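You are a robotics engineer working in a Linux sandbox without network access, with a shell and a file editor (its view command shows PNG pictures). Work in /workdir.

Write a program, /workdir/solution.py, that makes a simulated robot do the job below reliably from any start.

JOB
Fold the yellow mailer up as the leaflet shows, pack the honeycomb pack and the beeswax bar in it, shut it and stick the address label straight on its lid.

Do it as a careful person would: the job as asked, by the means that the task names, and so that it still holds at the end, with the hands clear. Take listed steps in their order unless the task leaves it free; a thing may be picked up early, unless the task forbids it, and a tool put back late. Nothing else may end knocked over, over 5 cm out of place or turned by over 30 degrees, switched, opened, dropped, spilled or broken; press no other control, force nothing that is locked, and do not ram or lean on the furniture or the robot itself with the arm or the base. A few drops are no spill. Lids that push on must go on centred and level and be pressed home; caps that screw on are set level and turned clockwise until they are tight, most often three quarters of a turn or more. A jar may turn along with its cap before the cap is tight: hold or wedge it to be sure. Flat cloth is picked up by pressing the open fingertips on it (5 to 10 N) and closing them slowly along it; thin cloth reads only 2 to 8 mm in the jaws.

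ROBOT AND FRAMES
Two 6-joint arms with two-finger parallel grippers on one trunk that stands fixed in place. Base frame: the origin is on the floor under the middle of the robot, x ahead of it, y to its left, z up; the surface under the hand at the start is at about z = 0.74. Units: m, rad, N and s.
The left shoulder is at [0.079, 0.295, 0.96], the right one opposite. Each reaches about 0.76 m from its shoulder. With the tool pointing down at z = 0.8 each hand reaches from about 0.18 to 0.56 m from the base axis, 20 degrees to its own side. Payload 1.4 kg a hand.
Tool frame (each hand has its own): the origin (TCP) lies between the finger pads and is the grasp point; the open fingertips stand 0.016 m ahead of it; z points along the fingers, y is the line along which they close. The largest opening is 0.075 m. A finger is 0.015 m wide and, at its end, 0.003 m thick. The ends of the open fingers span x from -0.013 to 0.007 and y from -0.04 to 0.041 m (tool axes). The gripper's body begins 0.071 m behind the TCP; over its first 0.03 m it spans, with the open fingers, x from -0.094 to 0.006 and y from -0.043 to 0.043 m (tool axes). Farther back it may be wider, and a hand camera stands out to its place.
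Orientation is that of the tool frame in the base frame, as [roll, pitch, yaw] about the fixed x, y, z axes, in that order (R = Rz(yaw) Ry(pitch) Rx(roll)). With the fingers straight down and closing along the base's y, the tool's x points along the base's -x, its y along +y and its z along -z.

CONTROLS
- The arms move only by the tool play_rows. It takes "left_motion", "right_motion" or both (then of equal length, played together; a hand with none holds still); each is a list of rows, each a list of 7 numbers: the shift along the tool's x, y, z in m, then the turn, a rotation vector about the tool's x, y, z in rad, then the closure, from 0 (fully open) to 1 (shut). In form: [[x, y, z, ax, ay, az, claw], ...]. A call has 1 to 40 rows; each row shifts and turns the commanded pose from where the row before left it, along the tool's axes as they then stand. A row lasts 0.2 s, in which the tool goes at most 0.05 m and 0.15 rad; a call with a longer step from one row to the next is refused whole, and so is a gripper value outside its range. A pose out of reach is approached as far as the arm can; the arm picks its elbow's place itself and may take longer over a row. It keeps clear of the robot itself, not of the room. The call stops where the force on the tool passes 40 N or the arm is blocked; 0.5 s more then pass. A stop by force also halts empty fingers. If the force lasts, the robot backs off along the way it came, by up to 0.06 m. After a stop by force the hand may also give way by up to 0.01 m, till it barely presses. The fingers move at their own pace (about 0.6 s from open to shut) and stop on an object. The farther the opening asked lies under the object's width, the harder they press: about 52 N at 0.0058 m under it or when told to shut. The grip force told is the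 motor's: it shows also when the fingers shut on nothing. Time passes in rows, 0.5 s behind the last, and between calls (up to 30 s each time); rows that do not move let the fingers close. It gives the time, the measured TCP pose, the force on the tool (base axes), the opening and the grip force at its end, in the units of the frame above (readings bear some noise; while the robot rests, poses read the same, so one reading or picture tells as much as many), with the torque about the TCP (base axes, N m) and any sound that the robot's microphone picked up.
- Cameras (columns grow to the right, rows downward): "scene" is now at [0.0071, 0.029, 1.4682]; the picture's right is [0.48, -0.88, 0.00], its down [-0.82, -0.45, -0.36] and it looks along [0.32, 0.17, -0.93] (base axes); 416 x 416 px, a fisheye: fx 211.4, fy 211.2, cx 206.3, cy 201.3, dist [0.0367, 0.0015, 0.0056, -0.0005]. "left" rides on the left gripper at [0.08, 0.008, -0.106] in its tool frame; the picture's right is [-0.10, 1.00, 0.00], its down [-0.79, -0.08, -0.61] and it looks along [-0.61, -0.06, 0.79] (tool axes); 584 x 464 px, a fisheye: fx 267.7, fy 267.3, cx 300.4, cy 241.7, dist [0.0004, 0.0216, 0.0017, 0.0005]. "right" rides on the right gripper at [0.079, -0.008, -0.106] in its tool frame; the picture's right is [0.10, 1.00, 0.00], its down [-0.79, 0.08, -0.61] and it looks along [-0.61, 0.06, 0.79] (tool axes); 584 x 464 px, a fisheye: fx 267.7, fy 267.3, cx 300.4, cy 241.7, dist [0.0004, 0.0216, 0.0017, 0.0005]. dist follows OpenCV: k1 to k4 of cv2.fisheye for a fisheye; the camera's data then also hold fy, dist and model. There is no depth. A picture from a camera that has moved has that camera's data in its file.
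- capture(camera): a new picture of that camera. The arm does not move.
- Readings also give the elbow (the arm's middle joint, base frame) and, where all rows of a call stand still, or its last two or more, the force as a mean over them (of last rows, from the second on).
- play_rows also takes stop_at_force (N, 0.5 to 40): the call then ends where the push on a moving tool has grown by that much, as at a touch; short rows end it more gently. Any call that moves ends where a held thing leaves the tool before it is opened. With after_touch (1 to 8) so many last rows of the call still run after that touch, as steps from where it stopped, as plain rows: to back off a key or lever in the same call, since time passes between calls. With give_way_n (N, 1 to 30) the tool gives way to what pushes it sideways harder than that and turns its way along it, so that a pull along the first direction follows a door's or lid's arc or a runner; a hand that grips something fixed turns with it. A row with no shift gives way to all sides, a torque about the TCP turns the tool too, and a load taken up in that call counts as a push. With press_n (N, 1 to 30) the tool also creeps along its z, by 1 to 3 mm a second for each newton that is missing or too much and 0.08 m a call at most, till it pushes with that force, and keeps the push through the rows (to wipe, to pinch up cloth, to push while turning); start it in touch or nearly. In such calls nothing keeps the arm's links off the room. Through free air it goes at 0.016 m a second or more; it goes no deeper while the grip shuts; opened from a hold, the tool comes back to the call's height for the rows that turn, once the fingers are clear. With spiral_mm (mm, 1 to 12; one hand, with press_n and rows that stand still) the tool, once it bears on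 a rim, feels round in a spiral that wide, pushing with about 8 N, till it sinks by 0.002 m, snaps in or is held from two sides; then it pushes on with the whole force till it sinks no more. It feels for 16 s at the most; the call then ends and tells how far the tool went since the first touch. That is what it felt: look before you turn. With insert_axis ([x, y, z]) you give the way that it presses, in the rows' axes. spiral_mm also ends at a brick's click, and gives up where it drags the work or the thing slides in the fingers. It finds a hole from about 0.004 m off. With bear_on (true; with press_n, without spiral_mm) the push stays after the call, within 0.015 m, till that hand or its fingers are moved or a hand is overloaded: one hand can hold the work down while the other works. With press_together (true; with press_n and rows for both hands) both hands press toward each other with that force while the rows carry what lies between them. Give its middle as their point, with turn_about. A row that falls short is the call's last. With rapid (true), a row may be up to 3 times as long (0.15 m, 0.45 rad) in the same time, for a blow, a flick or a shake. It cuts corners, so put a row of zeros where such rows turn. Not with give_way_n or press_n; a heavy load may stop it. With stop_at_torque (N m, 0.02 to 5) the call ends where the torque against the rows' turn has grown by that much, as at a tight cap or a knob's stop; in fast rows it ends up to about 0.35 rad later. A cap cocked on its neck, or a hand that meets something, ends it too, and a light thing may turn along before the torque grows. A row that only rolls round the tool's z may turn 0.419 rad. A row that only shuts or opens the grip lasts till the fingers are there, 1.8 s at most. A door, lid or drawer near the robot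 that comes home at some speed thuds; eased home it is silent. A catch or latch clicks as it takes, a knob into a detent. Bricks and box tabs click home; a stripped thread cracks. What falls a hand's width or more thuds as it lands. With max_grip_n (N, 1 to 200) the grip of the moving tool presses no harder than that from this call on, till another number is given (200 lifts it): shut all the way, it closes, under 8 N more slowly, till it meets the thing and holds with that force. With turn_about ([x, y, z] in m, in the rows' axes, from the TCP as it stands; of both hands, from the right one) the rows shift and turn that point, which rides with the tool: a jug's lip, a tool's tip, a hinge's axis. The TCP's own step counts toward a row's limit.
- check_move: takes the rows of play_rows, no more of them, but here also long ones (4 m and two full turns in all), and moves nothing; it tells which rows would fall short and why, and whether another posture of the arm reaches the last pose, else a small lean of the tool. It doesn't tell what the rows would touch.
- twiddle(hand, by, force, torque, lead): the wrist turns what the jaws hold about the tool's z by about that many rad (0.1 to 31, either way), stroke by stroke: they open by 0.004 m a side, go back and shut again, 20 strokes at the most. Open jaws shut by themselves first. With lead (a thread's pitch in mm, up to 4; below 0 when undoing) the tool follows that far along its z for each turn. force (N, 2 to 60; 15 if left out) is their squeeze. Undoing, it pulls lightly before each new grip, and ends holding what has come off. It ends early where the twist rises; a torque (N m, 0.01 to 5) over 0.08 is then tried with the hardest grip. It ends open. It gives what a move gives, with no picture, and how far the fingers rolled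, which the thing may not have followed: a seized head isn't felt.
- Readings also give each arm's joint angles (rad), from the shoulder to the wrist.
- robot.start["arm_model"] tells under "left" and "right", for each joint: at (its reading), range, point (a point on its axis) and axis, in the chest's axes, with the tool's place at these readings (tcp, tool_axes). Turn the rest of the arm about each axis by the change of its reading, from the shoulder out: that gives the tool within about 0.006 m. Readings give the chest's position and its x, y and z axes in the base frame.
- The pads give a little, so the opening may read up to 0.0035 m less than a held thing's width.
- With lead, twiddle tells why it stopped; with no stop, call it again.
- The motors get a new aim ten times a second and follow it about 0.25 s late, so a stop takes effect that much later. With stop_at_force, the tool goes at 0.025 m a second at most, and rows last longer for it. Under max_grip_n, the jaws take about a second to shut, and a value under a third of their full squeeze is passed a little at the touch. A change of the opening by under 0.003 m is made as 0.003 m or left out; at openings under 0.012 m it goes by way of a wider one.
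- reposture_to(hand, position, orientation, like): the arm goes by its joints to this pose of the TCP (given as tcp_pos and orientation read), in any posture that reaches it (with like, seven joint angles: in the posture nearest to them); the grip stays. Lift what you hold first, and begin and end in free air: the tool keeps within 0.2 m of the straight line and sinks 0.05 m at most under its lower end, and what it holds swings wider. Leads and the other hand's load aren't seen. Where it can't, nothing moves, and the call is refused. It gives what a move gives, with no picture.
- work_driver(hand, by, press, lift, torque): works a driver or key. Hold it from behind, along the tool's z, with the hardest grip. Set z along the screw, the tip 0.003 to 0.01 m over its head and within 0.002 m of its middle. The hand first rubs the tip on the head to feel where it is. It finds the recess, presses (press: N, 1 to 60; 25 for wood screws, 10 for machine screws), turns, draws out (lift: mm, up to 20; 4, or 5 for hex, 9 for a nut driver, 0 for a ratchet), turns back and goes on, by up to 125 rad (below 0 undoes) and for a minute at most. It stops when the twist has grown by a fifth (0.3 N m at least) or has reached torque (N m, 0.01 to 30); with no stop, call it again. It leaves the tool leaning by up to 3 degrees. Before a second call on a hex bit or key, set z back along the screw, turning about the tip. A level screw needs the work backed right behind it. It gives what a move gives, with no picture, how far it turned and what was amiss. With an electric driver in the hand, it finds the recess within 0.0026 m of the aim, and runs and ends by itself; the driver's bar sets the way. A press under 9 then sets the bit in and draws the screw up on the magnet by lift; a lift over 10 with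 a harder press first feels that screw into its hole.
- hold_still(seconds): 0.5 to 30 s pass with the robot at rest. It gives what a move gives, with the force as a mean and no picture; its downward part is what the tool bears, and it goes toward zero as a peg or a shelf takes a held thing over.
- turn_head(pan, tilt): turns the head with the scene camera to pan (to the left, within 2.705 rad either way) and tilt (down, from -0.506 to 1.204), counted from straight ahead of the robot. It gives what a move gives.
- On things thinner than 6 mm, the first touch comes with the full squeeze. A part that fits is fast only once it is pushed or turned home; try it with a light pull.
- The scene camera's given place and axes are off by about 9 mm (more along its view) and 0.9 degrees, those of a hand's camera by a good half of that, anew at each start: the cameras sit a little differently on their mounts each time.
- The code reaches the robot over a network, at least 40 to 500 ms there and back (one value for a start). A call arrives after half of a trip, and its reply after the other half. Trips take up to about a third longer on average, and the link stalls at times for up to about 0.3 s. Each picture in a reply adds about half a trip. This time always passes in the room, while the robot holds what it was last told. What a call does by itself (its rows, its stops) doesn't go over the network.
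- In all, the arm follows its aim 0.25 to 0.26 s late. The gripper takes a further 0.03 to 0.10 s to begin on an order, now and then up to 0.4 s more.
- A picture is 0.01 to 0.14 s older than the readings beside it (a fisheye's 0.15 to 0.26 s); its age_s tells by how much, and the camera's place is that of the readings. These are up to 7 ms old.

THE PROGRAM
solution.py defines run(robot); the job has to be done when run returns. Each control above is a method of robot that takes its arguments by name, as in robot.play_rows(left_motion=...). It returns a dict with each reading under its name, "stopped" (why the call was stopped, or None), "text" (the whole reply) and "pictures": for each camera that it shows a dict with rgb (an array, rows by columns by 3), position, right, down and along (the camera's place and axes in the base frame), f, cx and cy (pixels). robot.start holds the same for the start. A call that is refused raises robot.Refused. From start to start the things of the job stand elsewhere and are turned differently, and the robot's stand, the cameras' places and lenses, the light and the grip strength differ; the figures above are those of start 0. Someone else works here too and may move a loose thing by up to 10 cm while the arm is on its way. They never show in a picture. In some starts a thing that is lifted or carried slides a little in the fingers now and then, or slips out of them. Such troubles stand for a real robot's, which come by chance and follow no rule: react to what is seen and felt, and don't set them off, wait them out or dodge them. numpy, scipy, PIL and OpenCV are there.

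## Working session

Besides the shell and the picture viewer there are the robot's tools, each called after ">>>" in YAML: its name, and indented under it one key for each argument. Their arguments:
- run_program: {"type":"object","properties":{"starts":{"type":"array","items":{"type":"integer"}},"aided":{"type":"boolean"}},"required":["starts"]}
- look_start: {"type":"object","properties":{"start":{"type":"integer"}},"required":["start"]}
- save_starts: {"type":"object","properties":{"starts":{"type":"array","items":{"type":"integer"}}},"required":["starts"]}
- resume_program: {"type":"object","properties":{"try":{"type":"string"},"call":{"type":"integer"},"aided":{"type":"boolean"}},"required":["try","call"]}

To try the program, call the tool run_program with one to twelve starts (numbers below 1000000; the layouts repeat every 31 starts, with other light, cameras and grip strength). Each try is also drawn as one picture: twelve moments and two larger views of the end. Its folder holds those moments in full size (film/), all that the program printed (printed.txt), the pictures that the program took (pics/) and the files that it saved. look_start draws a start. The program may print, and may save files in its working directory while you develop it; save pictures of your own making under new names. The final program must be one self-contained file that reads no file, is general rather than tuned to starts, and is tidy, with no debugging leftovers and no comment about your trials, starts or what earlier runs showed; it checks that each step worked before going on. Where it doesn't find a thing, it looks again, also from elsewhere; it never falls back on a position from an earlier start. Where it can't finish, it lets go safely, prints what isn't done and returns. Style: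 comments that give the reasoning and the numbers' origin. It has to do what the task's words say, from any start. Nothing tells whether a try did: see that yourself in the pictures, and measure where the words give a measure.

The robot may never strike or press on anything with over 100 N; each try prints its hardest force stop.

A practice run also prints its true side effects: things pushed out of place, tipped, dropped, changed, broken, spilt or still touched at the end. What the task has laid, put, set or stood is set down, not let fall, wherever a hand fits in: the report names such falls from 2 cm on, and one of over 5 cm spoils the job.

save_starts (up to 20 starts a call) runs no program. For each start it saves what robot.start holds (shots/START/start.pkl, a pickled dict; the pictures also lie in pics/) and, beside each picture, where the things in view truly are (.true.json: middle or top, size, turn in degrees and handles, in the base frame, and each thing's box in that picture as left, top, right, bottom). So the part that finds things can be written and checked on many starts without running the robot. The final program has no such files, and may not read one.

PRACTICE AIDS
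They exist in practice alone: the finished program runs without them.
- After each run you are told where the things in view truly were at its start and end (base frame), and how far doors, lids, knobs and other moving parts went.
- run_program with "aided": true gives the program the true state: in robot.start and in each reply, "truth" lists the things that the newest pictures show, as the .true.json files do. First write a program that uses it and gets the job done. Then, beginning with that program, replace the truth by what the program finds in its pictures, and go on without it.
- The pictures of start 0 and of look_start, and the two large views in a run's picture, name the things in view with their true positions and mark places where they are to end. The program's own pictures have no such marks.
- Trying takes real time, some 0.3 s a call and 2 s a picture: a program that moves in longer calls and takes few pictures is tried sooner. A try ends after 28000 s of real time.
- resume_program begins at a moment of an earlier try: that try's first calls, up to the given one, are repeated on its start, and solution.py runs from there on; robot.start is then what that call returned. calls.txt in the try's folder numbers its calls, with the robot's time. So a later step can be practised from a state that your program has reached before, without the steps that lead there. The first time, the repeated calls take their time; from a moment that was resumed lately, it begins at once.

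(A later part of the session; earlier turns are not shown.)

```bash
cd /workdir/dev; cat p_box.py p_plan.py p_run.py
```

```text
# The blank as it lies flat, in mm: x to its right, y toward the lid, origin in the middle of the floor.
# Each panel: its parent, a point of its crease, the way it points from there, and its outline.
CARD = 2.6
PANELS = {
    "floor": (None, (0, 0), (0, 1), [(-98, -59), (98, -59), (98, 59), (-98, 59)]),
    "front": ("floor", (0, -59), (0, -1), [(-94.7, -59), (-94.7, -116.5), (94.7, -116.5), (94.7, -59)]),
    "back": ("floor", (0, 59), (0, 1), [(94.7, 59), (94.7, 117), (-94.7, 117), (-94.7, 59)]),
    "lid": ("back", (0, 117), (0, 1), [(87, 117), (87, 231.7), (-87, 231.7), (-87, 117)]),
    "tuck": ("lid", (0, 231.7), (0, 1), [(82.5, 231.7), (82.5, 262), (80, 274), (74, 281), (64, 284), (-64, 284),
                                         (-74, 281), (-80, 274), (-82.5, 262), (-82.5, 231.7)]),
}
SIDE_PANELS = {
    "front ear": ("front", (94.7, -88), [(94.7, -114.8), (123, -113.2), (148.5, -100), (148.5, -62), (94.7, -62)]),
    "back ear": ("back", (94.7, 88), [(94.7, 62), (148.5, 62), (148.5, 100), (123, 113.2), (94.7, 114.8)]),
    "wing": ("lid", (87, 188), [(87, 119.5), (100, 123.5), (110, 131), (122, 146), (135.5, 168), (135.5, 209), (87, 225.5)]),
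    "outer": ("floor", (98, 0), [(98, -60.5), (156, -60.5), (156, 60.5), (98, 60.5)]),
    "top": ("outer", (156, 0), [(156, -56.5), (163, -56.3), (163, 56.3), (156, 56.5)]),
    "inner": ("top", (163, 0), [(163, -56.3), (218, -53.5), (218, 53.5), (163, 56.3)]),
}
SIGN = {"left": -1, "right": 1}
for _side, _s in SIGN.items():
    for _name, (_parent, _at, _outline) in SIDE_PANELS.items():
        PANELS[f"{_side} {_name}"] = (f"{_side} {_parent}" if _parent in SIDE_PANELS else _parent, (_s * _at[0], _at[1]), (_s, 0),
                                      [(_s * x, y) for x, y in _outline[::_s]])
SLABS = [(name, np.array([(x, y, z) for x, y in outline for z in (-CARD / 2, CARD / 2)])) for name, (*_, outline) in PANELS.items()]
SLABS += [(side + " inner", block((s * 218, s * 220.5), (t * 21, t * 41), (-CARD / 2, CARD / 2))) for side, s in SIGN.items() for t in (-1, 1)]
FACES = {name: skin([(x, y, z) for x, y in panel[3] for z in (-0.1, 0.1)], 5) for name, panel in PANELS.items()}


class Box:
    """Where the mailer is and how far each crease is folded (degrees)."""

    def __init__(self, x, y, yaw, angles=None):
        self.x, self.y, self.yaw = x, y, yaw
        self.angles = dict.fromkeys(PANELS, 0.0) if angles is None else dict(angles)

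    @property
    def R(self):
        return rz(self.yaw)

    def p(self, x, y, z):
        """A place given in the mailer's axes (mm over the table), in the base frame."""
        return np.array([self.x, self.y, TABLE]) + self.R @ np.array([x, y, z], float) / 1000

    def local(self, p):
        return self.R.T @ (p - [self.x, self.y, TABLE]) * 1000

    def frames(self, angles=None):
        """For each panel the turn and shift that take the flat card's middle plane to the mailer's axes."""
        angles = {**self.angles, **(angles or {})}
        frames = {"floor": (np.eye(3), np.array([0, 0, CARD / 2]))}
        for name, (parent, at, out, _) in PANELS.items():
            if parent:
                R, t = frames[parent]
                Q, at = rot(np.array([out[1], -out[0], 0]) * np.radians(angles[name])), np.array([*at, 0])
                frames[name] = (R @ Q, t + R @ (at - Q @ at))
        return frames

    def on(self, name, point, angles=None):
        """A point of a panel (as given on the flat blank) and the panel's axes, in the base frame."""
        R, t = self.frames(angles)[name]
        return self.p(*(R @ np.array(point, float) + t)), self.R @ R

    def at(self, x, y, yaw, **angles):
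        return Box(x, y, yaw, {**self.angles, **angles})

    def bodies(self):
        """The corners of each convex part, in the base frame."""
        frames, R, middle = self.frames(), self.R, self.p(0, 0, 0)
        return [(corners @ frames[name][0].T + frames[name][1]) @ R.T / 1000 + middle for name, corners in SLABS]

    def standing(self, angles=None, but=()):
        """Points on all the card that stands clear of the table."""
        points = np.vstack([FACES[name] @ R.T + t for name, (R, t) in self.frames(angles).items() if name == "floor" or name not in but])
        return points[points[:, 2] > 12] @ self.R.T / 1000 + self.p(0, 0, 0)

    def spots(self):
        """Places (mailer's axes) where a fingertip can press: on card that lies flat, away from edges and from what stands."""
        frames = self.frames()
        flat = np.zeros((420, 460), np.uint8)
        for name, (*_, outline) in PANELS.items():
            if frames[name][0][2, 2] > 0.99:
                cv2.fillPoly(flat, [np.int32(outline) + [230, 125]], 1)
        inside = cv2.distanceTransform(flat, cv2.DIST_L2, 5)
        spots = np.array([(x, y, CARD) for x in range(-210, 211, 15) for y in range(-105, 280, 15) if inside[y + 125, x + 230] > 22])
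        standing = self.standing()
        if len(standing):
            tree = cKDTree((standing - self.p(0, 0, 0)) @ self.R[:, :2] * 1000)
            spots = spots[tree.query(spots[:, :2])[0] > 70]
        return spots


class Thing:
    """A block that stands on the table: its middle, the way its length points, and its size in mm."""

    def __init__(self, x, y, yaw, size, base=TABLE):
        self.x, self.y, self.yaw, self.size, self.base = x, y, yaw, size, base

    def p(self, x, y, z):
        return np.array([self.x, self.y, self.base]) + rz(self.yaw) @ np.array([x, y, z], float) / 1000

    def at(self, x, y, yaw):
        return Thing(x, y, yaw, self.size, self.base)

    def bodies(self):
        length, width, height = self.size
        return [block((-length / 2, length / 2), (-width / 2, width / 2), (0, height)) @ rz(self.yaw).T / 1000 + self.p(0, 0, 0)]

    def points(self):
        return skin(self.bodies()[0], 0.006)


def patches(*rectangles):
    """Points 10 mm apart over some rectangles (x from, x to, y from, y to)."""
    return np.vstack([block(np.linspace(x0, x1, int(abs(x1 - x0) / 10) + 2), np.linspace(y0, y1, int((y1 - y0) / 10) + 2), [0])
                      for x0, x1, y0, y1 in rectangles])


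def look_up(image, points):
    col, row = np.moveaxis(np.round(cells(points[..., :2])).astype(int), -1, 0)
    return image[np.clip(row, 0, image.shape[0] - 1), np.clip(col, 0, image.shape[1] - 1)]


def placed(points, box):
    return points @ box.R.T / 1000 + box.p(0, 0, 0)


# The room that each part of the work takes, in the mailer's axes: the card, and the parts of a hand that are lower than the
# feeder's top (on the right) or the goods' (on the left). The figures follow from the hand's shape and its aims.
BLANK = np.vstack([np.linspace([*a, 0], [*b, 0], 5) for *_, outline in PANELS.values() for a, b in zip(outline, outline[1:] + outline[:1])])
FLAT_WORK = np.r_[BLANK, patches((140, 213, 60, 185), (-272, -218, -45, 50), (-190, -140, 60, 145))]
ROLL_WORK = patches((-130, 330, -65, 60), (220, 300, -168, -65), (218, 264, 60, 95))
LID_WORK = patches((-150, 150, -90, 90))
# The blank turns about a point 50 mm behind the floor's middle, where its enclosing circle is least.
PIVOT = np.array([0, 50, 0])


class Table:
    """The table's top and what stands on it besides the things of the job, as the scene camera shows it."""

    def __init__(self, view, known):
        opened = lambda mask: grown(~grown(~mask, 0.007), 0.007)
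        blue = view.map("yellow") < -0.5
        _, parts, stats, _ = cv2.connectedComponentsWithStats(np.uint8(opened(blue)))
        top = fill([RASTER[blue & (parts > 0) & (stats[parts, cv2.CC_STAT_AREA] * CELL ** 2 > 0.01)]])
        self.inside = distance(~top)
        # card may hang over the front edge; behind the table's middle, whatever is not blue may be the leaflet
        self.other = opened(~blue & ~grown(view.covers(*known), 0.012) & (top | (RASTER[..., 0] > 0.5)))
        rim = RASTER[::4, ::4][(self.other & grown(~self.other, 0.012) & (RASTER[..., 0] < 0.8))[::4, ::4]]
        self.wall = np.vstack([np.c_[rim, np.full(len(rim), TABLE + z)] for z in np.arange(0, 0.28, 0.012)])

    def clearance(self, things):
        """How far each cell is from the nearest obstacle; below 0 inside one."""
        taken = self.other | fill(body for thing in things for body in thing.bodies())
        return distance(taken) - distance(~taken)

    def station(self, work, fixed, loose, near, spread):
        """A place for the mailer, its front toward the robot: near a wanted one, with room for the work and on the table."""
        free, goods = self.clearance(fixed), [distance(fill(thing.bodies())) for thing in loose]

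        def cost(box):
            points = placed(work, box)
            short = max(0.018 - look_up(free, points).min(), 0.025 - look_up(self.inside, box.p(0, -81, 0)), 0)
            return (np.sum(((np.array([box.x, box.y]) - near) / spread) ** 2) + (short / 0.004) ** 2
                    + sum(0.7 * (look_up(good, points).min() < 0.025) for good in goods))

        return min((Box(x, y, -90) for x in np.arange(0.38, 0.451, 0.005) for y in np.arange(-0.12, 0.261, 0.005)), key=cost)


class Route:
    """The cheapest ways to slide and turn the flat blank to a goal, on a grid of 2 cm and 10 degrees."""

    STEP = np.array([0.02, 0.02, 10])
    MOVES = np.array([move for move in np.ndindex(3, 3, 3) if move != (1, 1, 1)]) - 1
    # a turn of 10 degrees takes the fingertips about 3 cm
    LENGTHS = np.linalg.norm(MOVES * [0.02, 0.02, 0.03], axis=1)

    def __init__(self, table, fixed, loose, goal):
        self.goal, self.first = goal, np.r_[goal.p(*PIVOT)[:2], goal.yaw] - self.STEP * [10, 18, 0]
        free, goods = table.clearance(fixed), distance(fill(body for thing in loose for body in thing.bodies()))
        middles = (np.stack(np.meshgrid(range(21), range(37), indexing="ij"), -1) * 0.02 + self.first[:2])
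        cost = np.zeros((21, 37, 36))
        for k in range(36):
            points = middles[:, :, None] + ((BLANK - PIVOT) @ rz(goal.yaw + 10 * k).T)[:, :2] / 1000
            near = np.maximum(0.045 - look_up(free, points).min(2), 0) / 0.01
            hanging = np.maximum(np.mean(look_up(table.inside, points) == 0, 2) - 0.05, 0) / 0.05
            far = np.maximum(np.linalg.norm((middles - [0.43, 0]) * [1, 0.5], axis=2) - 0.08, 0) / 0.03
            cost[..., k] = 1 + near ** 3 + 1000 * np.mean(look_up(free, points) <= 0, 2) + hanging ** 2 + far ** 2 + (look_up(goods, points).min(2) < 0.03)
        cost[[0, -1]] = cost[:, [0, -1]] = 1e6
        self.cost, self.togo = cost, np.full(cost.shape, np.inf)
        self.togo[10, 18, 0] = 0
        for _ in range(70):
            for move, length in zip(self.MOVES, self.LENGTHS):
                self.togo = np.minimum(self.togo, np.roll(self.togo, -move, (0, 1, 2)) + cost * length)

    def poses(self, box):
        """The blank's poses from where it is to the goal."""
        here = np.r_[box.p(*PIVOT)[:2], box.yaw]
        node, path = np.clip(np.round((here - self.first) / self.STEP).astype(int), [1, 1, -999], [19, 35, 999]), [here]
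        index = lambda node: tuple(np.transpose(node % self.cost.shape))
        while self.togo[index(node)] > 0:
            node = node + self.MOVES[np.argmin(self.togo[index(node + self.MOVES)] + self.cost[index(node)] * self.LENGTHS)]
            path.append(self.first + node * self.STEP)
        path = np.array(path[:max(len(path) - 1, 1)] + [self.first + node * self.STEP])
        path[1:-1] = (path[:-2] + path[1:-1] + path[2:]) / 3
        return [box.at(*(np.array([x, y]) - (rz(yaw) @ PIVOT)[:2] / 1000), yaw) for x, y, yaw in path]


def run(robot):
    job = Job(robot)
    steps = job.steps()
    for k, (_, step) in enumerate(steps):
        try:
            step()
        except (Upset, Unfinished, robot.Refused) as trouble:
            print(f"Stopped: {trouble}. Not done: {'; '.join(name for name, _ in steps[k:])}.")
            job.stow()
            return
    print("The mailer is folded, packed, shut and labelled.")
```

```bash
cd /workdir/dev; cat p_see.py x_dev.py mk.py sm.sh lg.sh stubs.py
```

```text
# A raster over the table, on which pictures and shapes are compared: rows run along x, columns along y.
CELL = 0.0025
CORNER = np.array([0.05, -0.85])
RASTER = np.stack(np.meshgrid(np.arange(400), np.arange(680), indexing="ij"), -1) * CELL + CORNER


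def cells(xy):
    """Column and row of places on the table."""
    return ((xy - CORNER) / CELL)[..., ::-1]


def fill(shapes):
    """The cells inside some convex shapes, each given by points on the table."""
    mask = np.zeros(RASTER.shape[:2], np.uint8)
    for shape in shapes:
        cv2.fillConvexPoly(mask, cv2.convexHull(np.int32(cells(shape[:, :2]) * 16)), 1, shift=4)
    return mask > 0


def distance(mask):
    return np.minimum(cv2.distanceTransform(np.uint8(~mask), cv2.DIST_L2, 5) * CELL, 9)


def grown(mask, by):
    return distance(mask) <= by


def warmth(rgb):
    return (rgb[..., 0] - rgb[..., 2]) / (rgb.sum(-1) + 30)


class View:
    """A picture and the true place of its camera. Things are found by their outlines against the blue table."""

    def __init__(self, picture, p, R):
        self.lens, self.p, self.R = picture, p, R
        rgb = cv2.GaussianBlur(picture["rgb"].astype(np.float32), (0, 0), 0.7)
        # The bluest pixels are the table's; giving it one colour takes the camera's cast and brightness out.
        # The warmth is then -0.13 for the table, -0.05 to 0 for grey and white, and 0.22 for yellow.
        warm = warmth(rgb)
        rgb *= [105, 130, 160] / np.median(rgb[warm < np.percentile(warm, 2) + 0.03], axis=0)
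        self.warm, self.light = warm, light = warmth(rgb), rgb.mean(-1)
        table, yellow, white = (warm < -0.085) & (light < 190), warm > 0.1, (light > 190) & (warm < 0.05)
        kinds = {"yellow": (yellow, table), "pale": (~table & (light > 105), table), "dark": (~table & ~yellow & (light < 125), table),
                 "white": (white, light < 175)}
        # 1 where a pixel has the colour of that kind of thing, -1 where it has that of its background
        self.signs = {kind: np.float32(inside) - outside for kind, (inside, outside) in kinds.items()}
        self.maps = {}

    def project(self, points):
        d = (points - self.p) @ self.R
        r = np.hypot(d[..., 0], d[..., 1]) + 1e-9
        angle = np.arctan2(r, d[..., 2])
        scale = angle * np.polyval([*self.lens["dist"][::-1], 1], angle ** 2) / r
        return d[..., :2] * scale[..., None] * [self.lens["f"], self.lens["fy"]] + [self.lens["cx"], self.lens["cy"]]

    def shadow(self, points):
        """Where the rays through some points meet the table."""
        d = points - self.p
        return self.p[:2] + d[..., :2] * (TABLE - self.p[2]) / np.minimum(d[..., 2:], -0.01)

    def pixels(self, image, uv):
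        return cv2.remap(image, np.float32(uv), None, cv2.INTER_LINEAR)

    def map(self, kind):
        if kind not in self.maps:
            self.maps[kind] = self.pixels(self.signs[kind], self.project(np.dstack([RASTER, np.full(RASTER.shape[:2], TABLE)])))
        return self.maps[kind]

    def covers(self, *things):
        """The cells of the raster that some things hide from this camera."""
        return fill(self.shadow(body) for thing in things for body in thing.bodies())

    def agreement(self, box):
        """The area of yellow less that of the table within the mailer's silhouette, in square cm."""
        return self.map("yellow")[self.covers(box)].sum() * CELL ** 2 * 1e4

    def misses(self, thing):
        """How much of the table shows well inside a thing's silhouette, in square cm. Hands in the way do not count."""
        return np.sum(self.map("yellow")[~grown(~self.covers(thing), 0.008)] < -0.5) * CELL ** 2 * 1e4

    def match(self, thing, kind, reach, turns, known=()):
        """Slide and turn a thing's silhouette to where it is filled and has background all round: the thing there, and a score up to 1."""
        pad = int(reach / CELL)
        signs = np.pad(np.where(grown(self.covers(*known), 0.004), np.float32(-1), self.map(kind)) if known else self.map(kind), pad)
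        best = (-1, thing)
        for turn in turns:
            inside = self.covers(thing.at(thing.x, thing.y, thing.yaw + turn))
            if not inside.any():
                continue
            near = grown(inside, 0.012)
            col, row, width, height = cv2.boundingRect(np.uint8(near))
            template = (inside / inside.sum() - (near & ~inside) / (near & ~inside).sum())[row:row + height, col:col + width]
            scores = cv2.matchTemplate(signs[row:row + height + 2 * pad, col:col + width + 2 * pad], np.float32(template / 2), cv2.TM_CCORR)
            _, score, _, (dy, dx) = cv2.minMaxLoc(scores)
            if score > best[0]:
                best = (score, thing.at(thing.x + (dx - pad) * CELL, thing.y + (dy - pad) * CELL, thing.yaw + turn))
        return best[1], best[0]

    def outline(self, bodies):
        """Points on the silhouette of some convex bodies, as mixtures of their corners, and the outward normals in the picture."""
        corners = np.vstack(bodies)
        flat, uv = self.shadow(corners), self.project(corners)
        firsts = np.cumsum([0] + [len(body) for body in bodies])
        hulls = [a + cv2.convexHull(np.float32(flat[a:b] * 1000), returnPoints=False)[:, 0] for a, b in zip(firsts, firsts[1:])]
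        tail, head = np.concatenate(hulls), np.concatenate([np.roll(hull, -1) for hull in hulls])
        side = (flat[head] - flat[tail]) @ [[0, -1], [1, 0]]
        side /= np.linalg.norm(side, axis=1, keepdims=True) + 1e-12
        counts = np.minimum(np.linalg.norm(uv[head] - uv[tail], axis=1) // 3, 30).astype(int)
        edge = np.repeat(np.arange(len(tail)), counts)
        mix = np.zeros((len(edge), len(corners)))
        mix[range(len(edge)), head[edge]] = along = np.concatenate([(np.arange(n) + 0.5) / max(n, 1) for n in counts])
        mix[range(len(edge)), tail[edge]] = 1 - along
        points = mix @ corners
        # a point counts where no other body lies within three pixels of it
        beyond = self.shadow(points) + side[edge] * 3 * np.linalg.norm(points - self.p, axis=1, keepdims=True) / self.lens["f"]
        outside = beyond @ side.T > np.sum(flat[tail] * side, 1)
        free = np.logical_or.reduceat(outside, np.cumsum([0] + [len(hull) for hull in hulls[:-1]]), axis=1).all(1)
        at = self.project(points)
        normal = (self.project(points + 1e-3 * (corners[head] - corners[tail])[edge]) - at) @ [[0, 1], [-1, 0]]
        return mix[free], at[free], (normal / np.linalg.norm(normal, axis=1, keepdims=True))[free]

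    def edges(self, at, normal, kind, radius):
        """Along each normal, how far off the step from the thing's colour to its background lies, and whether there is one."""
        steps = np.arange(-radius - 3, radius + 3.1, 0.5)
        uv = at[:, None] + steps[:, None] * normal[:, None]
        # shade and shadows change the warmth little; only the white label is better told by its brightness
        value, sign = self.pixels(self.light if kind == "white" else self.warm, uv), self.pixels(self.signs[kind], uv)
        slope = (value[:, 4:-8] - value[:, 8:-4]) * (1 - 0.5 * np.abs(steps[6:-6]) / radius)
        slope *= (sign[:, 1:-11] > 0.5) & (sign[:, 11:-1] < -0.5)
        k = slope.argmax(1)
        window = value[np.arange(len(k))[:, None], k[:, None] + np.arange(13)]
        # the edge lies where a sharp step would hold the same amount of the thing's colour
        share = (window - window[:, -1:]) / np.maximum(window[:, :1] - window[:, -1:], 1e-6)
        return steps[k] + (np.clip(share, 0, 1).sum(1) - 0.5) / 2, slope.max(1) > 0

    def fit(self, make, spread, kind, radii):
        """Fit the bodies make(x) to the picture, with x expected about 0 within spread. Gives x, its information
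        matrix, and the part of the outline that was found where the fit puts it."""
        spread = np.r_[spread, 0.5]
        x, H, found = np.zeros(len(spread)), np.eye(len(spread)), 0.0
        for radius in radii:
            mix, at, normal = self.outline(make(x[:-1] * spread[:-1]))
            if len(at) == 0:
                break
            off, seen = self.edges(at, normal, kind, radius)
            # the last unknown is a bias in pixels, by which blur and shading move all edges outward
            J = [np.sum((self.project(mix @ np.vstack(make(((x + dx) * spread)[:-1]))) - at) * normal, 1) / 0.01 for dx in np.eye(len(x))[:-1] * 0.01]
            J = np.c_[np.transpose(J), np.full(len(at), spread[-1])][seen]
            off, step = off[seen] - x[-1] * spread[-1], np.zeros(len(x))
            for scale in np.geomspace(radius, max(radius / 6, 0.6), 6):
                weight = 1 / (1 + ((off - J @ step) / scale) ** 2) ** 2
                H = J.T @ (J * weight[:, None]) + np.eye(len(x))
                step = np.linalg.solve(H, J.T @ (off * weight) - x)
            x, found = x + step, np.sum(np.abs(off - J @ step) < 1.5) / len(at)
        return (x * spread)[:-1], np.linalg.inv((np.linalg.inv(H) * np.outer(spread, spread))[:-1, :-1]), found

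    def refine(self, thing, kind, loose=None, radii=(5, 3, 2)):
        """The thing's place by its edges. loose: the creases that are fitted too, with the doubt about each in degrees."""
        loose = loose or {}
        moved = lambda x: thing.at(thing.x + x[0], thing.y + x[1], thing.yaw + x[2], **{n: thing.angles[n] + d for n, d in zip(loose, x[3:])})
        x, _, found = self.fit(lambda x: moved(x).bodies(), [0.01, 0.01, 8, *loose.values()], kind, radii)
        return moved(x), found


class Eyes:
    """Takes pictures, and learns from the flat blank where the cameras and the hands truly are."""

    # The errors to expect. Of an arm: joint offsets, turn and shift of its foot, turn and shift of its camera.
    ARM = np.repeat([0.03, 0.02, 0.003, 0.008, 0.004], [6, 3, 3, 3, 3])
    HEAD = np.array([0.012, 0.012, 0.012, 0.006, 0.006, 0.009])
    # what that leaves unexplained in one picture: sag and play of the joints
    PLAY = np.repeat([0.002, 0.0007], 3)

    def __init__(self, rig):
        self.rig = rig
        self.head = np.zeros(6)
        self.blanks, self.sights = [], []

    def place(self, camera, picture, q, err):
        """The camera's true place and axes, for given errors."""
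        p, R = np.array(picture["position"]), Rotation.from_matrix(np.c_[picture["right"], picture["down"], picture["along"]]).as_matrix()
        if camera == "scene":
            return p + R @ err[3:], R @ rot(err[:3])
        arm = self.rig.arms[camera]
        (p0, R0), (p1, R1) = arm.chain(q)[:2], arm.true_chain(q, err)[:2]
        return p1 + R1 @ (R0.T @ (p - p0) + err[15:]), R1 @ rot(err[12:15]) @ R0.T @ R

    def view(self, camera="scene"):
        picture, arm = self.rig.robot.capture(camera=camera)["pictures"][camera], self.rig.arms.get(camera)
        q = arm.exact_q() if arm else None
        view = View(picture, *self.place(camera, picture, q, arm.err if arm else self.head))
        view.source = (camera, picture, q)
        return view

    def sight(self, view):
        """Note where a camera stands as told by the newest blank's outline. Tells whether the blank was seen well."""
        blank = self.blanks[-1]
        seen, _ = view.match(blank, "yellow", 0.04, range(-9, 10, 3))
        bodies = seen.bodies()
        # to turn and shift the camera is to move the blank the other way
        x, H, found = view.fit(lambda x: [(body - view.p - x[3:]) @ rot(x[:3]) + view.p for body in bodies],
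                               np.repeat([0.04, 0.012], 3), "yellow", (20, 12, 7, 4, 2, 2))
        good = found > 0.3
        if good:
            weights = np.linalg.cholesky(np.linalg.inv(np.linalg.inv(H) * 4 + np.diag(self.PLAY ** 2))).T
            self.sights.append((view.source, len(self.blanks) - 1, seen, view.p + x[3:], rot(x[:3]) @ view.R, weights))
        return good

    def calibrate(self):
        """The errors of both arms and the head's camera, and the blank's places, that explain all sights best."""
        spread = np.r_[self.ARM, self.ARM, self.HEAD, [0.03, 0.03, 3] * len(self.blanks)]
        start = np.r_[np.zeros(42), np.ravel([(b.x, b.y, b.yaw) for b in self.blanks])]

        def misfit(x):
            v = start + x * spread
            errors, out = dict(left=v[:18], right=v[18:36], scene=v[36:42]), [x]
            for (camera, picture, q), k, seen, p, R, weights in self.sights:
                blank = Box(*v[42 + 3 * k:45 + 3 * k])
                p1, R1 = self.place(camera, picture, q, errors[camera])
                out.append(weights @ np.r_[rotvec(seen.R @ blank.R.T @ R1 @ R.T), seen.p(*blank.local(p1)) - p])
            return np.concatenate(out)

        # the problem is nearly linear, so one Jacobian serves; reweighting keeps a bad sight from pulling
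        x = (np.r_[self.rig.arms["left"].err, self.rig.arms["right"].err, self.head, start[42:]] - start) / spread
        off = misfit(x)
        J = np.transpose([(misfit(x + dx) - off) / 0.01 for dx in np.eye(len(x)) * 0.01])
        for turn in range(8):
            weight = np.r_[np.ones(len(x)), np.repeat(1 / (1 + np.mean(off[len(x):].reshape(-1, 6) ** 2, 1) * (turn > 1) / 4), 6)]
            x = x - np.linalg.solve(J.T @ (J * weight[:, None]), J.T @ (off * weight))
            off = misfit(x)
        v = start + x * spread
        self.rig.arms["left"].err, self.rig.arms["right"].err, self.head = v[:18], v[18:36], v[36:42]
        self.blanks = [Box(*pose) for pose in v[42:].reshape(-1, 3)]
        self.res = off[len(v):].reshape(-1, 6)  # dev

import time, pickle, os, base64, io, zlib, traceback
np.set_printoptions(precision=1, suppress=True, linewidth=170)
_log=open('log.txt','w')
def print(*a):
    _log.write(' '.join(str(x) for x in a)+'\n'); _log.flush()
def pname(n):
    n=n[14:]
    return {'front wall':'front','back wall':'back','tuck flap':'tuck'}.get(n) or n.replace('lid wing','wing').replace('wall top','top').replace(' wall','')
def short(n): return n if ' ' not in n else n[0].upper()+''.join(w[0] for w in n.split()[1:])
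class Dev:
    gauge=(0j,1+0j); things={}; first=0; true=None; shown={}; rec=[]; calls=0; job=None; extra=''
def read_truth(reply):
    T=reply.get('truth')
    if not T: return
    if Dev.true is None: Dev.true=Box(0,0,0)
    T=[dict(t) for t in T]
    for t in T:
        for k in('centre','pivot'):
            if k in t: c=Dev.gauge[0]+Dev.gauge[1]*complex(*t[k][:2]); t[k]=[round(c.real,4),round(c.imag,4),t[k][2]]
        if 'yaw' in t: t['yaw']=round(t['yaw']+np.degrees(np.angle(Dev.gauge[1])),1)
    B=Dev.true; P=[];Q=[]
    for t in T:
        if t['name']=='yellow mailer': B.x,B.y=t['centre'][:2]; B.yaw=t['yaw']; B.tilt=t['tilt']; P.append((0,0)); Q.append(t['centre'][:2])
        elif 'now' in t: B.angles[pname(t['name'])]=t['now']
        else:
            for n in THINGS:
                if t['name'].endswith(n) and 'centre' in t:
                    o=Dev.things.get(n); Dev.things[n]=t
                    if o and n!='label' and Dev.job and n in Dev.job.things and np.linalg.norm(np.subtract(o['centre'],t['centre']))>0.004: print('  MOVED',n,o['centre'],o['yaw'],'->',t['centre'],t['yaw'],t['tilt'])
    fr=B.frames()
    for t in T:
        if 'now' in t:
            n=pname(t['name']); R,o=fr[n]; a=PANELS[n][1]
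            if n in('front','back','lid','tuck') or n.split()[1] in('outer','top','inner'): P.append((R@[*a,0]+o)[:2]/1000); Q.append(t['pivot'][:2])
    if len(P)>=4:
        P=np.array(P)@[1,1j];Q=np.array(Q)@[1,1j]; r=np.sum((Q-Q.mean())*np.conj(P-P.mean())); r/=abs(r); o=Q.mean()-r*P.mean()
        B.x,B.y,B.yaw=o.real,o.imag,np.degrees(np.angle(r))
def snap(job,q,w):
    b=Dev.true or job.box
    if b: Dev.rec.append(dict(q=q,w=w,box=(b.x,b.y,b.yaw,dict(b.angles)),tag=job.tag))
class Spy:
    def __init__(s,r): s.r=r; s.start=r.start; s.Refused=r.Refused
    def __getattr__(s,n):
        def f(**k):
            o=getattr(s.r,n)(**k); Dev.calls+=1; read_truth(o)
            for l in o['text'].split('\n'):
                if any(w in l for w in('sound','heard','click','thud','slip','left the')): print('  >>',l[:200])
            if Dev.job and n!='capture':
                for q,w in o.get('trace',[({h:np.array(o[h+'_joint angles'])[JOINTS] for h in HANDS},{h:o[h+'_grip_width'] for h in HANDS})]): snap(Dev.job,q,w)
            return o
        return f
def show(job,tag,*hands):
    B=Dev.true
    if B is None: return
    o=[f'{len(Dev.rec)-1} {tag}']; M=job.box
    for h in hands:
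        a=job.arms[h]; o.append(f"{h[0]}:{M.local(a.where())} lag{M.R.T@(a.where()-a.aim.p)*1000} F{M.R.T@a.force}"+(f" w{a.width*1000:.1f} g{job.rig.reply[h+'_finger_force']:.0f}" if job.rig.reply[h+'_finger_force']>1 else ''))
    d=M.local(B.p(0,0,0)); dy=(B.yaw-M.yaw+180)%360-180
    if np.hypot(*d[:2])>1.5 or abs(dy)>0.7: o.append(f'M({d[0]:.0f},{d[1]:.0f},{dy:.0f})')
    if getattr(B,'tilt',0): o.append(f'tilt{B.tilt}')
    for n,v in B.angles.items():
        if abs(v-Dev.shown.get(n,0))>=1.5: o.append(f'{short(n)}={v:.0f}'); Dev.shown[n]=v
    print(*o)
Job.show=show; Job.tag=''
def misses(rig,paths):
    for hand in paths:
        a=rig.arms[hand]
        if a.miss>0.002: print("out of reach",a.name,np.round(a.aim.p*1000),round(a.miss,4),np.degrees(a.q_goal))
        a.miss=0.0
Rig.misses=misses
def planned(job,view):
    print("stations",[(round(b.x,3),round(b.y,3)) for b in job.stations.values()])
    pickle.dump(dict(lens=view.lens,p=view.p,R=view.R,box=(job.box.x,job.box.y,job.box.yaw),things={n:(t.x,t.y,t.yaw,t.size,t.base) for n,t in job.things.items()}),open('plan.pkl','wb'))
Job.planned=planned
wrap=lambda a,m=360:(a+m/2)%m-m/2
def seen(job,view,box,found,gains):
    if len(gains)>1: print('  states',np.round(np.array(gains)-gains[0]+5))
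    B=Dev.true
    if B is None: print('  look',round(box.x*1000),round(box.y*1000),round(box.yaw,1),f'found{found:.2f}'); return
    e=B.local(box.p(0,0,0)); m=job.box.local(B.p(0,0,0))
    print(f'  look ({B.x*1000:.0f},{B.y*1000:.0f},{B.yaw:.0f}) err({e[0]:.1f},{e[1]:.1f},{wrap(box.yaw-B.yaw):.1f}) found{found:.2f} moved({m[0]:.0f},{m[1]:.0f},{wrap(B.yaw-job.box.yaw):.0f})',
          *[f'{short(n)}{box.angles[n]:.0f}/{B.angles[n]:.0f}' for n in PANELS if abs(box.angles[n]-B.angles[n])>8])
    Dev.views.append(dict(tag=job.tag,lens={k:v for k,v in view.lens.items()},p=view.p,R=view.R,true=(B.x,B.y,B.yaw,dict(B.angles)),belief=(job.box.x,job.box.y,job.box.yaw,dict(job.box.angles)),q={h:(a.q,a.width) for h,a in job.arms.items()}))
def spotted(job,view,name,thing,score,found):
    t=Dev.things.get(name)
    print(f'  spot {view.source[0]} {name} ({thing.x*1000:.0f},{thing.y*1000:.0f},{thing.yaw:.0f}) score{score:.2f} found{found:.2f}',
          f"err({(thing.x-t['centre'][0])*1000:.1f},{(thing.y-t['centre'][1])*1000:.1f},{wrap(thing.yaw-t['yaw'],180):.1f})" if t else '')
def measured(job,view,bodies,held,found):
    t=Dev.things.get('label')
    print('  held',held,f'found{found:.2f}',bodies[0].mean(0)*1000,t and (t['centre'],t['yaw'],t['tilt']))
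Job.seen=seen;Job.spotted=spotted;Job.measured=measured;Dev.views=[]
_cal=Job.calibrate
def calibrate(job,count):
    _cal(job,count);B=Dev.true;print('  cal',len(job.eyes.sights),'res',np.sqrt(np.mean(job.eyes.res**2)).round(2),'worst',np.sqrt(np.mean(job.eyes.res**2,1)).max().round(2))
    if B:
        r=np.exp(1j*np.radians(job.box.yaw-B.yaw));o=complex(job.box.x,job.box.y)-r*complex(B.x,B.y);print('  gauge',round((job.box.x-B.x)*1000,1),round((job.box.y-B.y)*1000,1),round(wrap(job.box.yaw-B.yaw),1))
        Dev.gauge=(o+r*Dev.gauge[0],r*Dev.gauge[1]);Dev.things={};job.rig.wait(0.5)
Job.calibrate=calibrate
class Saver(pickle.Pickler):
    def persistent_id(s,o):
        if isinstance(o,Spy): return 'robot'
        if isinstance(o,type) and globals().get(o.__name__) is o and o.__module__==Job.__module__: return o.__name__
        if isinstance(o,np.ndarray) and o.ndim==3 and o.dtype==np.uint8: return 'None'
        if isinstance(o,View): return 'None'
class Loader(pickle.Unpickler):
    def persistent_load(s,n): return s.robot if n=='robot' else globals().get(n)
def save_state(job,name):
    f=io.BytesIO(); Saver(f).dump(dict(gauge=Dev.gauge,true=Dev.true,things=Dev.things,shown=Dev.shown,job=job))
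    pickle.dump(dict(calls=Dev.calls,data=zlib.compress(f.getvalue())),open(f'state_{name}.pkl','wb'))
EXPECT=dict(rbe=['right back ear'],lbe=['left back ear'],lfe=['left front ear'],rfe=['right front ear'],front=['front'],lr=['left inner'],rr=['right inner'],rw=['right wing'],lw=['left wing'])
def run(robot):
    global RUN
    t0=time.time(); robot=Spy(robot)
    if STATE and robot.start['time']>0:
        RUN,st=STATE[min(STATE,key=lambda t:abs(t-robot.start['time']))]; st=pickle.loads(base64.b64decode(st)); L=Loader(io.BytesIO(zlib.decompress(st['data']))); L.robot=robot; d=L.load()
        Dev.gauge=d.get('gauge',Dev.gauge); Dev.first=Dev.calls=st['calls']; Dev.true,Dev.things,Dev.shown,job=d['true'],d['things'],d['shown'],d['job']
    else: job=Job(robot)
    Dev.job=job
    try:
        for name,(_,f) in zip(NAMES,job.steps()):
            if name not in RUN: continue
            save_state(job,name); job.tag=name; print('==',name,job.rig.reply['time'],Dev.calls,round(time.time()-t0)); f(); job.show('done')
            if Dev.true and name in EXPECT:
                bad=[(k,Dev.true.angles[k]) for k in EXPECT[name] if Dev.true.angles[k]<70]
                if bad: print('FAILED',bad); break
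        else: print('== DONE',job.rig.reply['time'],Dev.calls,round(time.time()-t0))
        save_state(job,'end')
    except Exception as e:
        print('FAILED',repr(e)); print(traceback.format_exc()[-900:] if not isinstance(e,(Unfinished,Upset)) else '')
    finally:
        pickle.dump(dict(rec=Dev.rec,err={h:a.err for h,a in job.arms.items()}),open('rec.pkl','wb')); pickle.dump(Dev.views,open('views.pkl','wb'))
NAMES='find bring rbe front lfe lbe rfe lr rr pack rw lw tuck close label'.split()
"""mk.py FROM TO [RUN:START:FROM:TO ...] : dev solution; fresh starts run stages FROM..TO, resumed tries run their own"""
import sys,re,glob,base64,pickle,os
os.chdir('/workdir/dev')
src=''.join(open(f).read() for f in('p_core.py','p_box.py','p_see.py','p_plan.py','p_work.py','p_job.py','x_dev.py'))
names=re.search(r"NAMES='(.*?)'",src)[1].split()
span=lambda a,b:names[names.index(a):names.index(b)+1]
S={}
for arg in sys.argv[3:]:
    r,s,a,b=arg.split(':');d=f'/workdir/runs/{int(r):03d}_start{s}';raw=open(f'{d}/state_{a}.pkl','rb').read()
    t=float(re.search(rf'^== {a} (\S+)',open(d+'/log.txt').read(),re.M)[1]);S[t]=(span(a,b),base64.b64encode(raw).decode())
    print('resume',os.path.basename(d),'call',pickle.loads(raw)['calls'],'time',t)
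open('../solution.py','w').write(src+f'\nRUN={span(*sys.argv[1:3])}\nSTATE={S!r}\n')
# sm.sh RUN : anomalies of all starts of a run, by stage
for d in /workdir/runs/$(printf %03d $1)_start*; do echo "--- ${d##*start}: $(awk '/^== /{s=$2; if(s=="DONE")print "DONE",$3; next} /RETRY|FAILED|tight|stopped|MOVED|nudged|out of reach|>> /{ if($0 !~ /heard: click(, click)*$/) print s":"$0}' $d/log.txt | sed -E 's/np.float64//g; s/ +/ /g; s/stopped: stopped in row [0-9]+//; s/\(the readings.*//; s/approached as far as the arm can//' | cut -c1-${W:-120} | uniq | tr '\n' ';')"; done
# compact log of a run: lg.sh RUN:START [from-stage [to-stage]] 
d=$(ls -d /workdir/runs/$(printf %03d ${1%%:*})_start${1##*:})
awk -v a="${2:-find}" -v b="${3:-zzz}" '/^== /{if(p&&s==b)exit; s=$2; if(s==a)p=1} p' $d/log.txt | grep -v "${X:-^pitch\|^hold\| let \|located$}" | sed -E 's/([0-9])\.[0-9]? /\1 /g; s/([0-9])\.[0-9]?\]/\1]/g; s/\[ +/[/g; s/ +/ /g; s/ \]/]/g; s/ w0 g3[0-9]//g; s/np.float64//g' | cut -c1-${W:-190}
import sys,os,pickle,time,io,zlib,numpy as np
sys.path.insert(0,'/workdir/dev')
from dry import *
from scipy.spatial import cKDTree
def fake(S,st):
    f=Fake(S,pickle.load(open(f'/workdir/shots/{int(st)%31}/start.pkl','rb')))
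    f.r.update(left_finger_force=0,right_finger_force=0);pr=f.play_rows;f.held=0
    def play(**k):
        o=pr(**k);o['heard']='click' if k.get('max_grip_n')==7 else None
        for h in S.HANDS:
            a=f.a[h]
            if o[h+'_grip_width']<1e-4 and hasattr(a,'last') and abs(a.last.p[1])<0.5 : o[h+'_grip_width']=f.held if h=='left' and f.held else 0.002*f.pinched[h]
        return o
    f.play_rows=play;f.pinched=dict(left=0,right=0);return f
class V:
    source=('scene',)
    def fit(s,make,spread,*a): make(np.zeros(len(spread))); return np.zeros(len(spread)),None,1.0
    def misses(s,t): return 0
    def agreement(s,box): return box.angles['lid']
def stub(S,f):
    S.Eyes.view=lambda s,*a:V();S.Job.calibrate=lambda s,n:None
    S.Job.locate=lambda s,view,box,*a,**k:(box,1.0);S.Job.spot=lambda s,v,n,r:s.things[n].at(s.things[n].x,s.things[n].y,s.things[n].yaw)
    def wrapm(name,before=None,after=None):
        g=getattr(S.Job,name)
        def w(s,*a,**k):
            if before: before(*a)
            o=g(s,*a,**k)
            if after: after(*a)
            return o
        setattr(S.Job,name,w)
    wrapm('take',lambda n,goal,o:setattr(f,'held',goal.size[1]/1000-0.002));wrapm('shift',None,lambda *a:setattr(f,'held',0))
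    wrapm('roll',lambda h,*a:f.pinched.update({h:4}),lambda h,*a:f.pinched.update({h:0}))
    wrapm('pinch',lambda h,*a:f.pinched.update({h:1}));wrapm('let_go',lambda h,*a:f.pinched.update({h:0}))
def finish(S,job,f):
    print('time',round(f.t),'calls',f.n)
    pickle.dump(dict(rec=S.Dev.rec,err={h:a.err for h,a in job.arms.items()}),open('rec.pkl','wb'))
    worst={}
    for r in S.Dev.rec:
        P=[job.arms[h].shape(r['q'][h],1-r['w'][h]/0.075) for h in S.HANDS]
        d=min(cKDTree(P[0]).query(P[1],distance_upper_bound=.1)[0].min(),.1);t=min(cKDTree(S.TRUNK).query(np.vstack(P),distance_upper_bound=.1)[0].min(),.1)
        worst[r['tag']]=np.minimum(worst.get(r['tag'],1),[d,t])
    print('hands/trunk',' '.join(f'{k}:{v[0]*1000:.0f}/{v[1]*1000:.0f}' for k,v in worst.items()))
    print(os.popen('grep "^==\\|reach\\|tight\\|stations\\|RETRY" log.txt | cut -c1-110 | sed "s/np.float64//g"').read().replace('\n','; '))
```

```bash
cd /workdir/dev; W=200 ./lg.sh 61:2 lbe lbe | head -40; echo; W=200 ./lg.sh 61:30 lbe lbe | head -30
```

```text
== lbe 439 195 493
139 touch r:[53 28 0] lag[-2 3 5] F[3 -3 11] w0 g44 M(-3,4,1)
140 press r:[57 23 -5] lag[2 -1 -4] F[-3 5 11] w0 g44 M(-3,4,1)
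143 touch l:[-152 81 -0] lag[1 -0 7] F[-1 -4 8] M(-3,4,0)
144 pushed l:[-116 85 4] lag[30 3 5] F[-2 -3 0] r:[51 23 -2] lag[-3 -1 -1] F[6 0 16] w0 g43 M(-3,4,0)
145 cracked l:[-111 86 36] lag[23 4 -4] F[-0 0 -2] M(-3,4,0)
148 touch l:[-151 80 -0] lag[2 -1 7] F[1 4 10] M(-3,4,0)
149 pushed l:[-111 84 5] lag[35 2 5] F[0 2 -0] r:[50 22 -1] lag[-4 -2 -1] F[5 2 12] w0 g44 M(-4,3,0)
150 cracked l:[-107 87 40] lag[27 5 -1] F[0 1 0] M(-4,3,0)
153 touch l:[-152 80 -0] lag[2 -1 7] F[-0 0 9] M(-4,3,0)
154 pushed l:[-111 86 5] lag[36 4 6] F[-1 -0 0] r:[51 22 -1] lag[-3 -2 -0] F[3 3 11] w0 g43 M(-4,3,0)
155 cracked l:[-107 87 41] lag[27 5 -0] F[-1 -7 0] M(-4,3,0)
158 raised l:[-117 80 28] lag[11 -1 -0] F[0 4 -2] M(-4,3,0)
159 folded l:[-54 79 21] lag[1 -2 2] F[-2 -5 1] M(-4,3,1)
 states [5 0 11 17 20]
 look (421,16,-88) err(-0.3,0.1,-0.4) found0.94 moved(-4,3,1) Rfe0/-9
 spot scene feeder (672,-243,93) score0.63 found1.00 
 spot scene label (625,-247,94) score0.80 found1.00 err(-5.1,2.5,0.6)
RETRY None {'left back ear': 0}
167 touch r:[52 28 0] lag[-2 3 5] F[1 -1 6] w0 g44 M(-3,3,0)
168 press r:[57 22 -5] lag[2 -2 -3] F[-4 2 15] w0 g44 M(-3,3,0)
171 touch l:[-151 79 -0] lag[3 -2 7] F[0 5 10] M(-3,3,0)
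172 pushed l:[-115 83 8] lag[32 1 7] F[0 0 1] r:[50 22 -2] lag[-4 -2 -0] F[3 2 15] w0 g44 M(-3,3,0)
173 cracked l:[-111 84 39] lag[23 2 -2] F[-1 -4 -0] M(-3,3,0)
176 touch l:[-150 80 0] lag[3 -1 8] F[-1 -1 8] M(-3,3,0)
177 pushed l:[-110 85 7] lag[36 3 7] F[-0 -4 0] r:[50 22 -2] lag[-4 -2 -0] F[7 -1 15] w0 g43 M(-3,3,0)
178 cracked l:[-107 88 41] lag[27 6 -0] F[-2 -6 0] M(-3,3,0)
181 touch l:[-150 78 -0] lag[3 -3 8] F[-1 -5 8] M(-3,3,0)
182 pushed l:[-110 82 5] lag[36 0 6] F[2 7 -2] r:[50 22 -2] lag[-5 -2 -0] F[7 -0 15] w0 g43 M(-3,3,0)
183 cracked l:[-107 86 40] lag[27 4 -0] F[-1 -5 -0] M(-3,3,0)
186 raised l:[-117 79 28] lag[10 -2 0] F[0 1 -2] M(-3,3,0)
187 folded l:[-53 79 22] lag[3 -2 3] F[-3 -6 0] M(-3,3,0)
 states [5 0 10 17 20]
 look (424,19,-88) err(-0.2,0.1,-0.3) found0.96 moved(-3,3,0) Rfe0/-9
 spot scene feeder (672,-243,93) score0.63 found1.00 
 spot scene label (625,-247,94) score0.80 found1.00 err(-5.0,2.5,0.6)
RETRY None {'left back ear': 0}
195 touch r:[51 28 0] lag[-3 3 5] F[0 -4 7] w0 g44 M(-3,4,0)
196 press r:[56 22 -5] lag[1 -2 -3] F[-2 2 12] w0 g44 M(-3,4,0)
199 touch l:[-151 79 -0] lag[2 -2 7] F[-0 3 8] M(-3,3,1)

== lbe 430 195 478
139 touch r:[50 28 0] lag[-4 3 5] F[1 -1 7] M(-5,5,0)
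140 press r:[54 21 -5] lag[-0 -3 -3] F[-0 2 16] M(-5,5,0)
143 touch l:[-152 79 0] lag[2 -2 8] F[-0 1 13] M(-5,5,0)
144 pushed l:[-116 85 6] lag[30 3 4] F[-2 -5 1] r:[50 23 -2] lag[-4 -1 -0] F[6 -0 14] M(-5,5,0)
145 cracked l:[-112 85 38] lag[22 3 -5] F[1 2 -1] M(-5,5,0)
148 touch l:[-150 78 0] lag[4 -3 8] F[-2 -3 14] M(-5,5,0)
149 pushed l:[-110 86 6] lag[37 4 5] F[0 3 -0] r:[49 23 -1] lag[-5 -1 -0] F[4 2 13] M(-5,5,0)
150 cracked l:[-107 87 40] lag[27 5 -3] F[-0 -5 0] M(-5,5,0)
153 touch l:[-150 79 0] lag[3 -2 8] F[-2 -3 14] M(-5,5,0)
154 pushed l:[-111 85 4] lag[36 3 3] F[0 2 -0] r:[49 23 -1] lag[-5 -2 -0] F[5 1 13] M(-5,5,0)
155 cracked l:[-108 87 37] lag[26 5 -6] F[-0 -0 -0] M(-5,5,0)
158 raised l:[-117 80 26] lag[10 -1 -3] F[-0 -0 -1] M(-5,5,0)
159 folded l:[-54 80 18] lag[1 -1 -0] F[-0 0 0] M(-5,5,0)
 states [5 0 12 19 21]
 look (403,-15,-91) err(0.6,-0.6,0.3) found0.92 moved(-5,4,-0) Rfe0/-10
RETRY None {'left back ear': 0}
167 touch r:[51 27 0] lag[-3 2 5] F[2 -4 7] M(-4,5,0)
168 press r:[54 20 -5] lag[-0 -4 -3] F[-1 2 15] M(-4,5,0)
171 touch l:[-151 80 0] lag[3 -1 8] F[-1 -2 15] M(-4,5,0)
172 pushed l:[-114 86 7] lag[33 4 4] F[-1 -5 0] r:[49 22 -2] lag[-5 -2 -0] F[7 0 18] M(-4,5,0)
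173 cracked l:[-110 86 39] lag[24 4 -4] F[-1 -3 -1] M(-4,5,0)
176 touch l:[-149 79 1] lag[4 -2 9] F[-0 -0 13] M(-4,5,0)
177 pushed l:[-108 85 5] lag[38 3 3] F[-0 -0 -0] r:[48 22 -2] lag[-6 -2 -0] F[7 -0 17] M(-5,5,0)
178 cracked l:[-106 87 36] lag[28 5 -7] F[0 6 -1] M(-5,5,0)
181 touch l:[-149 80 0] lag[5 -2 8] F[0 -2 14] M(-5,5,0)
182 pushed l:[-110 85 4] lag[37 3 4] F[-1 -6 1] r:[48 22 -2] lag[-6 -2 -0] F[5 1 13] M(-5,4,0)
183 cracked l:[-106 87 36] lag[28 5 -6] F[1 8 -1] M(-5,4,0)
186 raised l:[-116 81 26] lag[12 -0 -3] F[0 3 -1] M(-5,4,0) Rbe=90
187 folded l:[-54 80 16] lag[2 -1 -2] F[-3 -5 0] M(-5,5,0)
```

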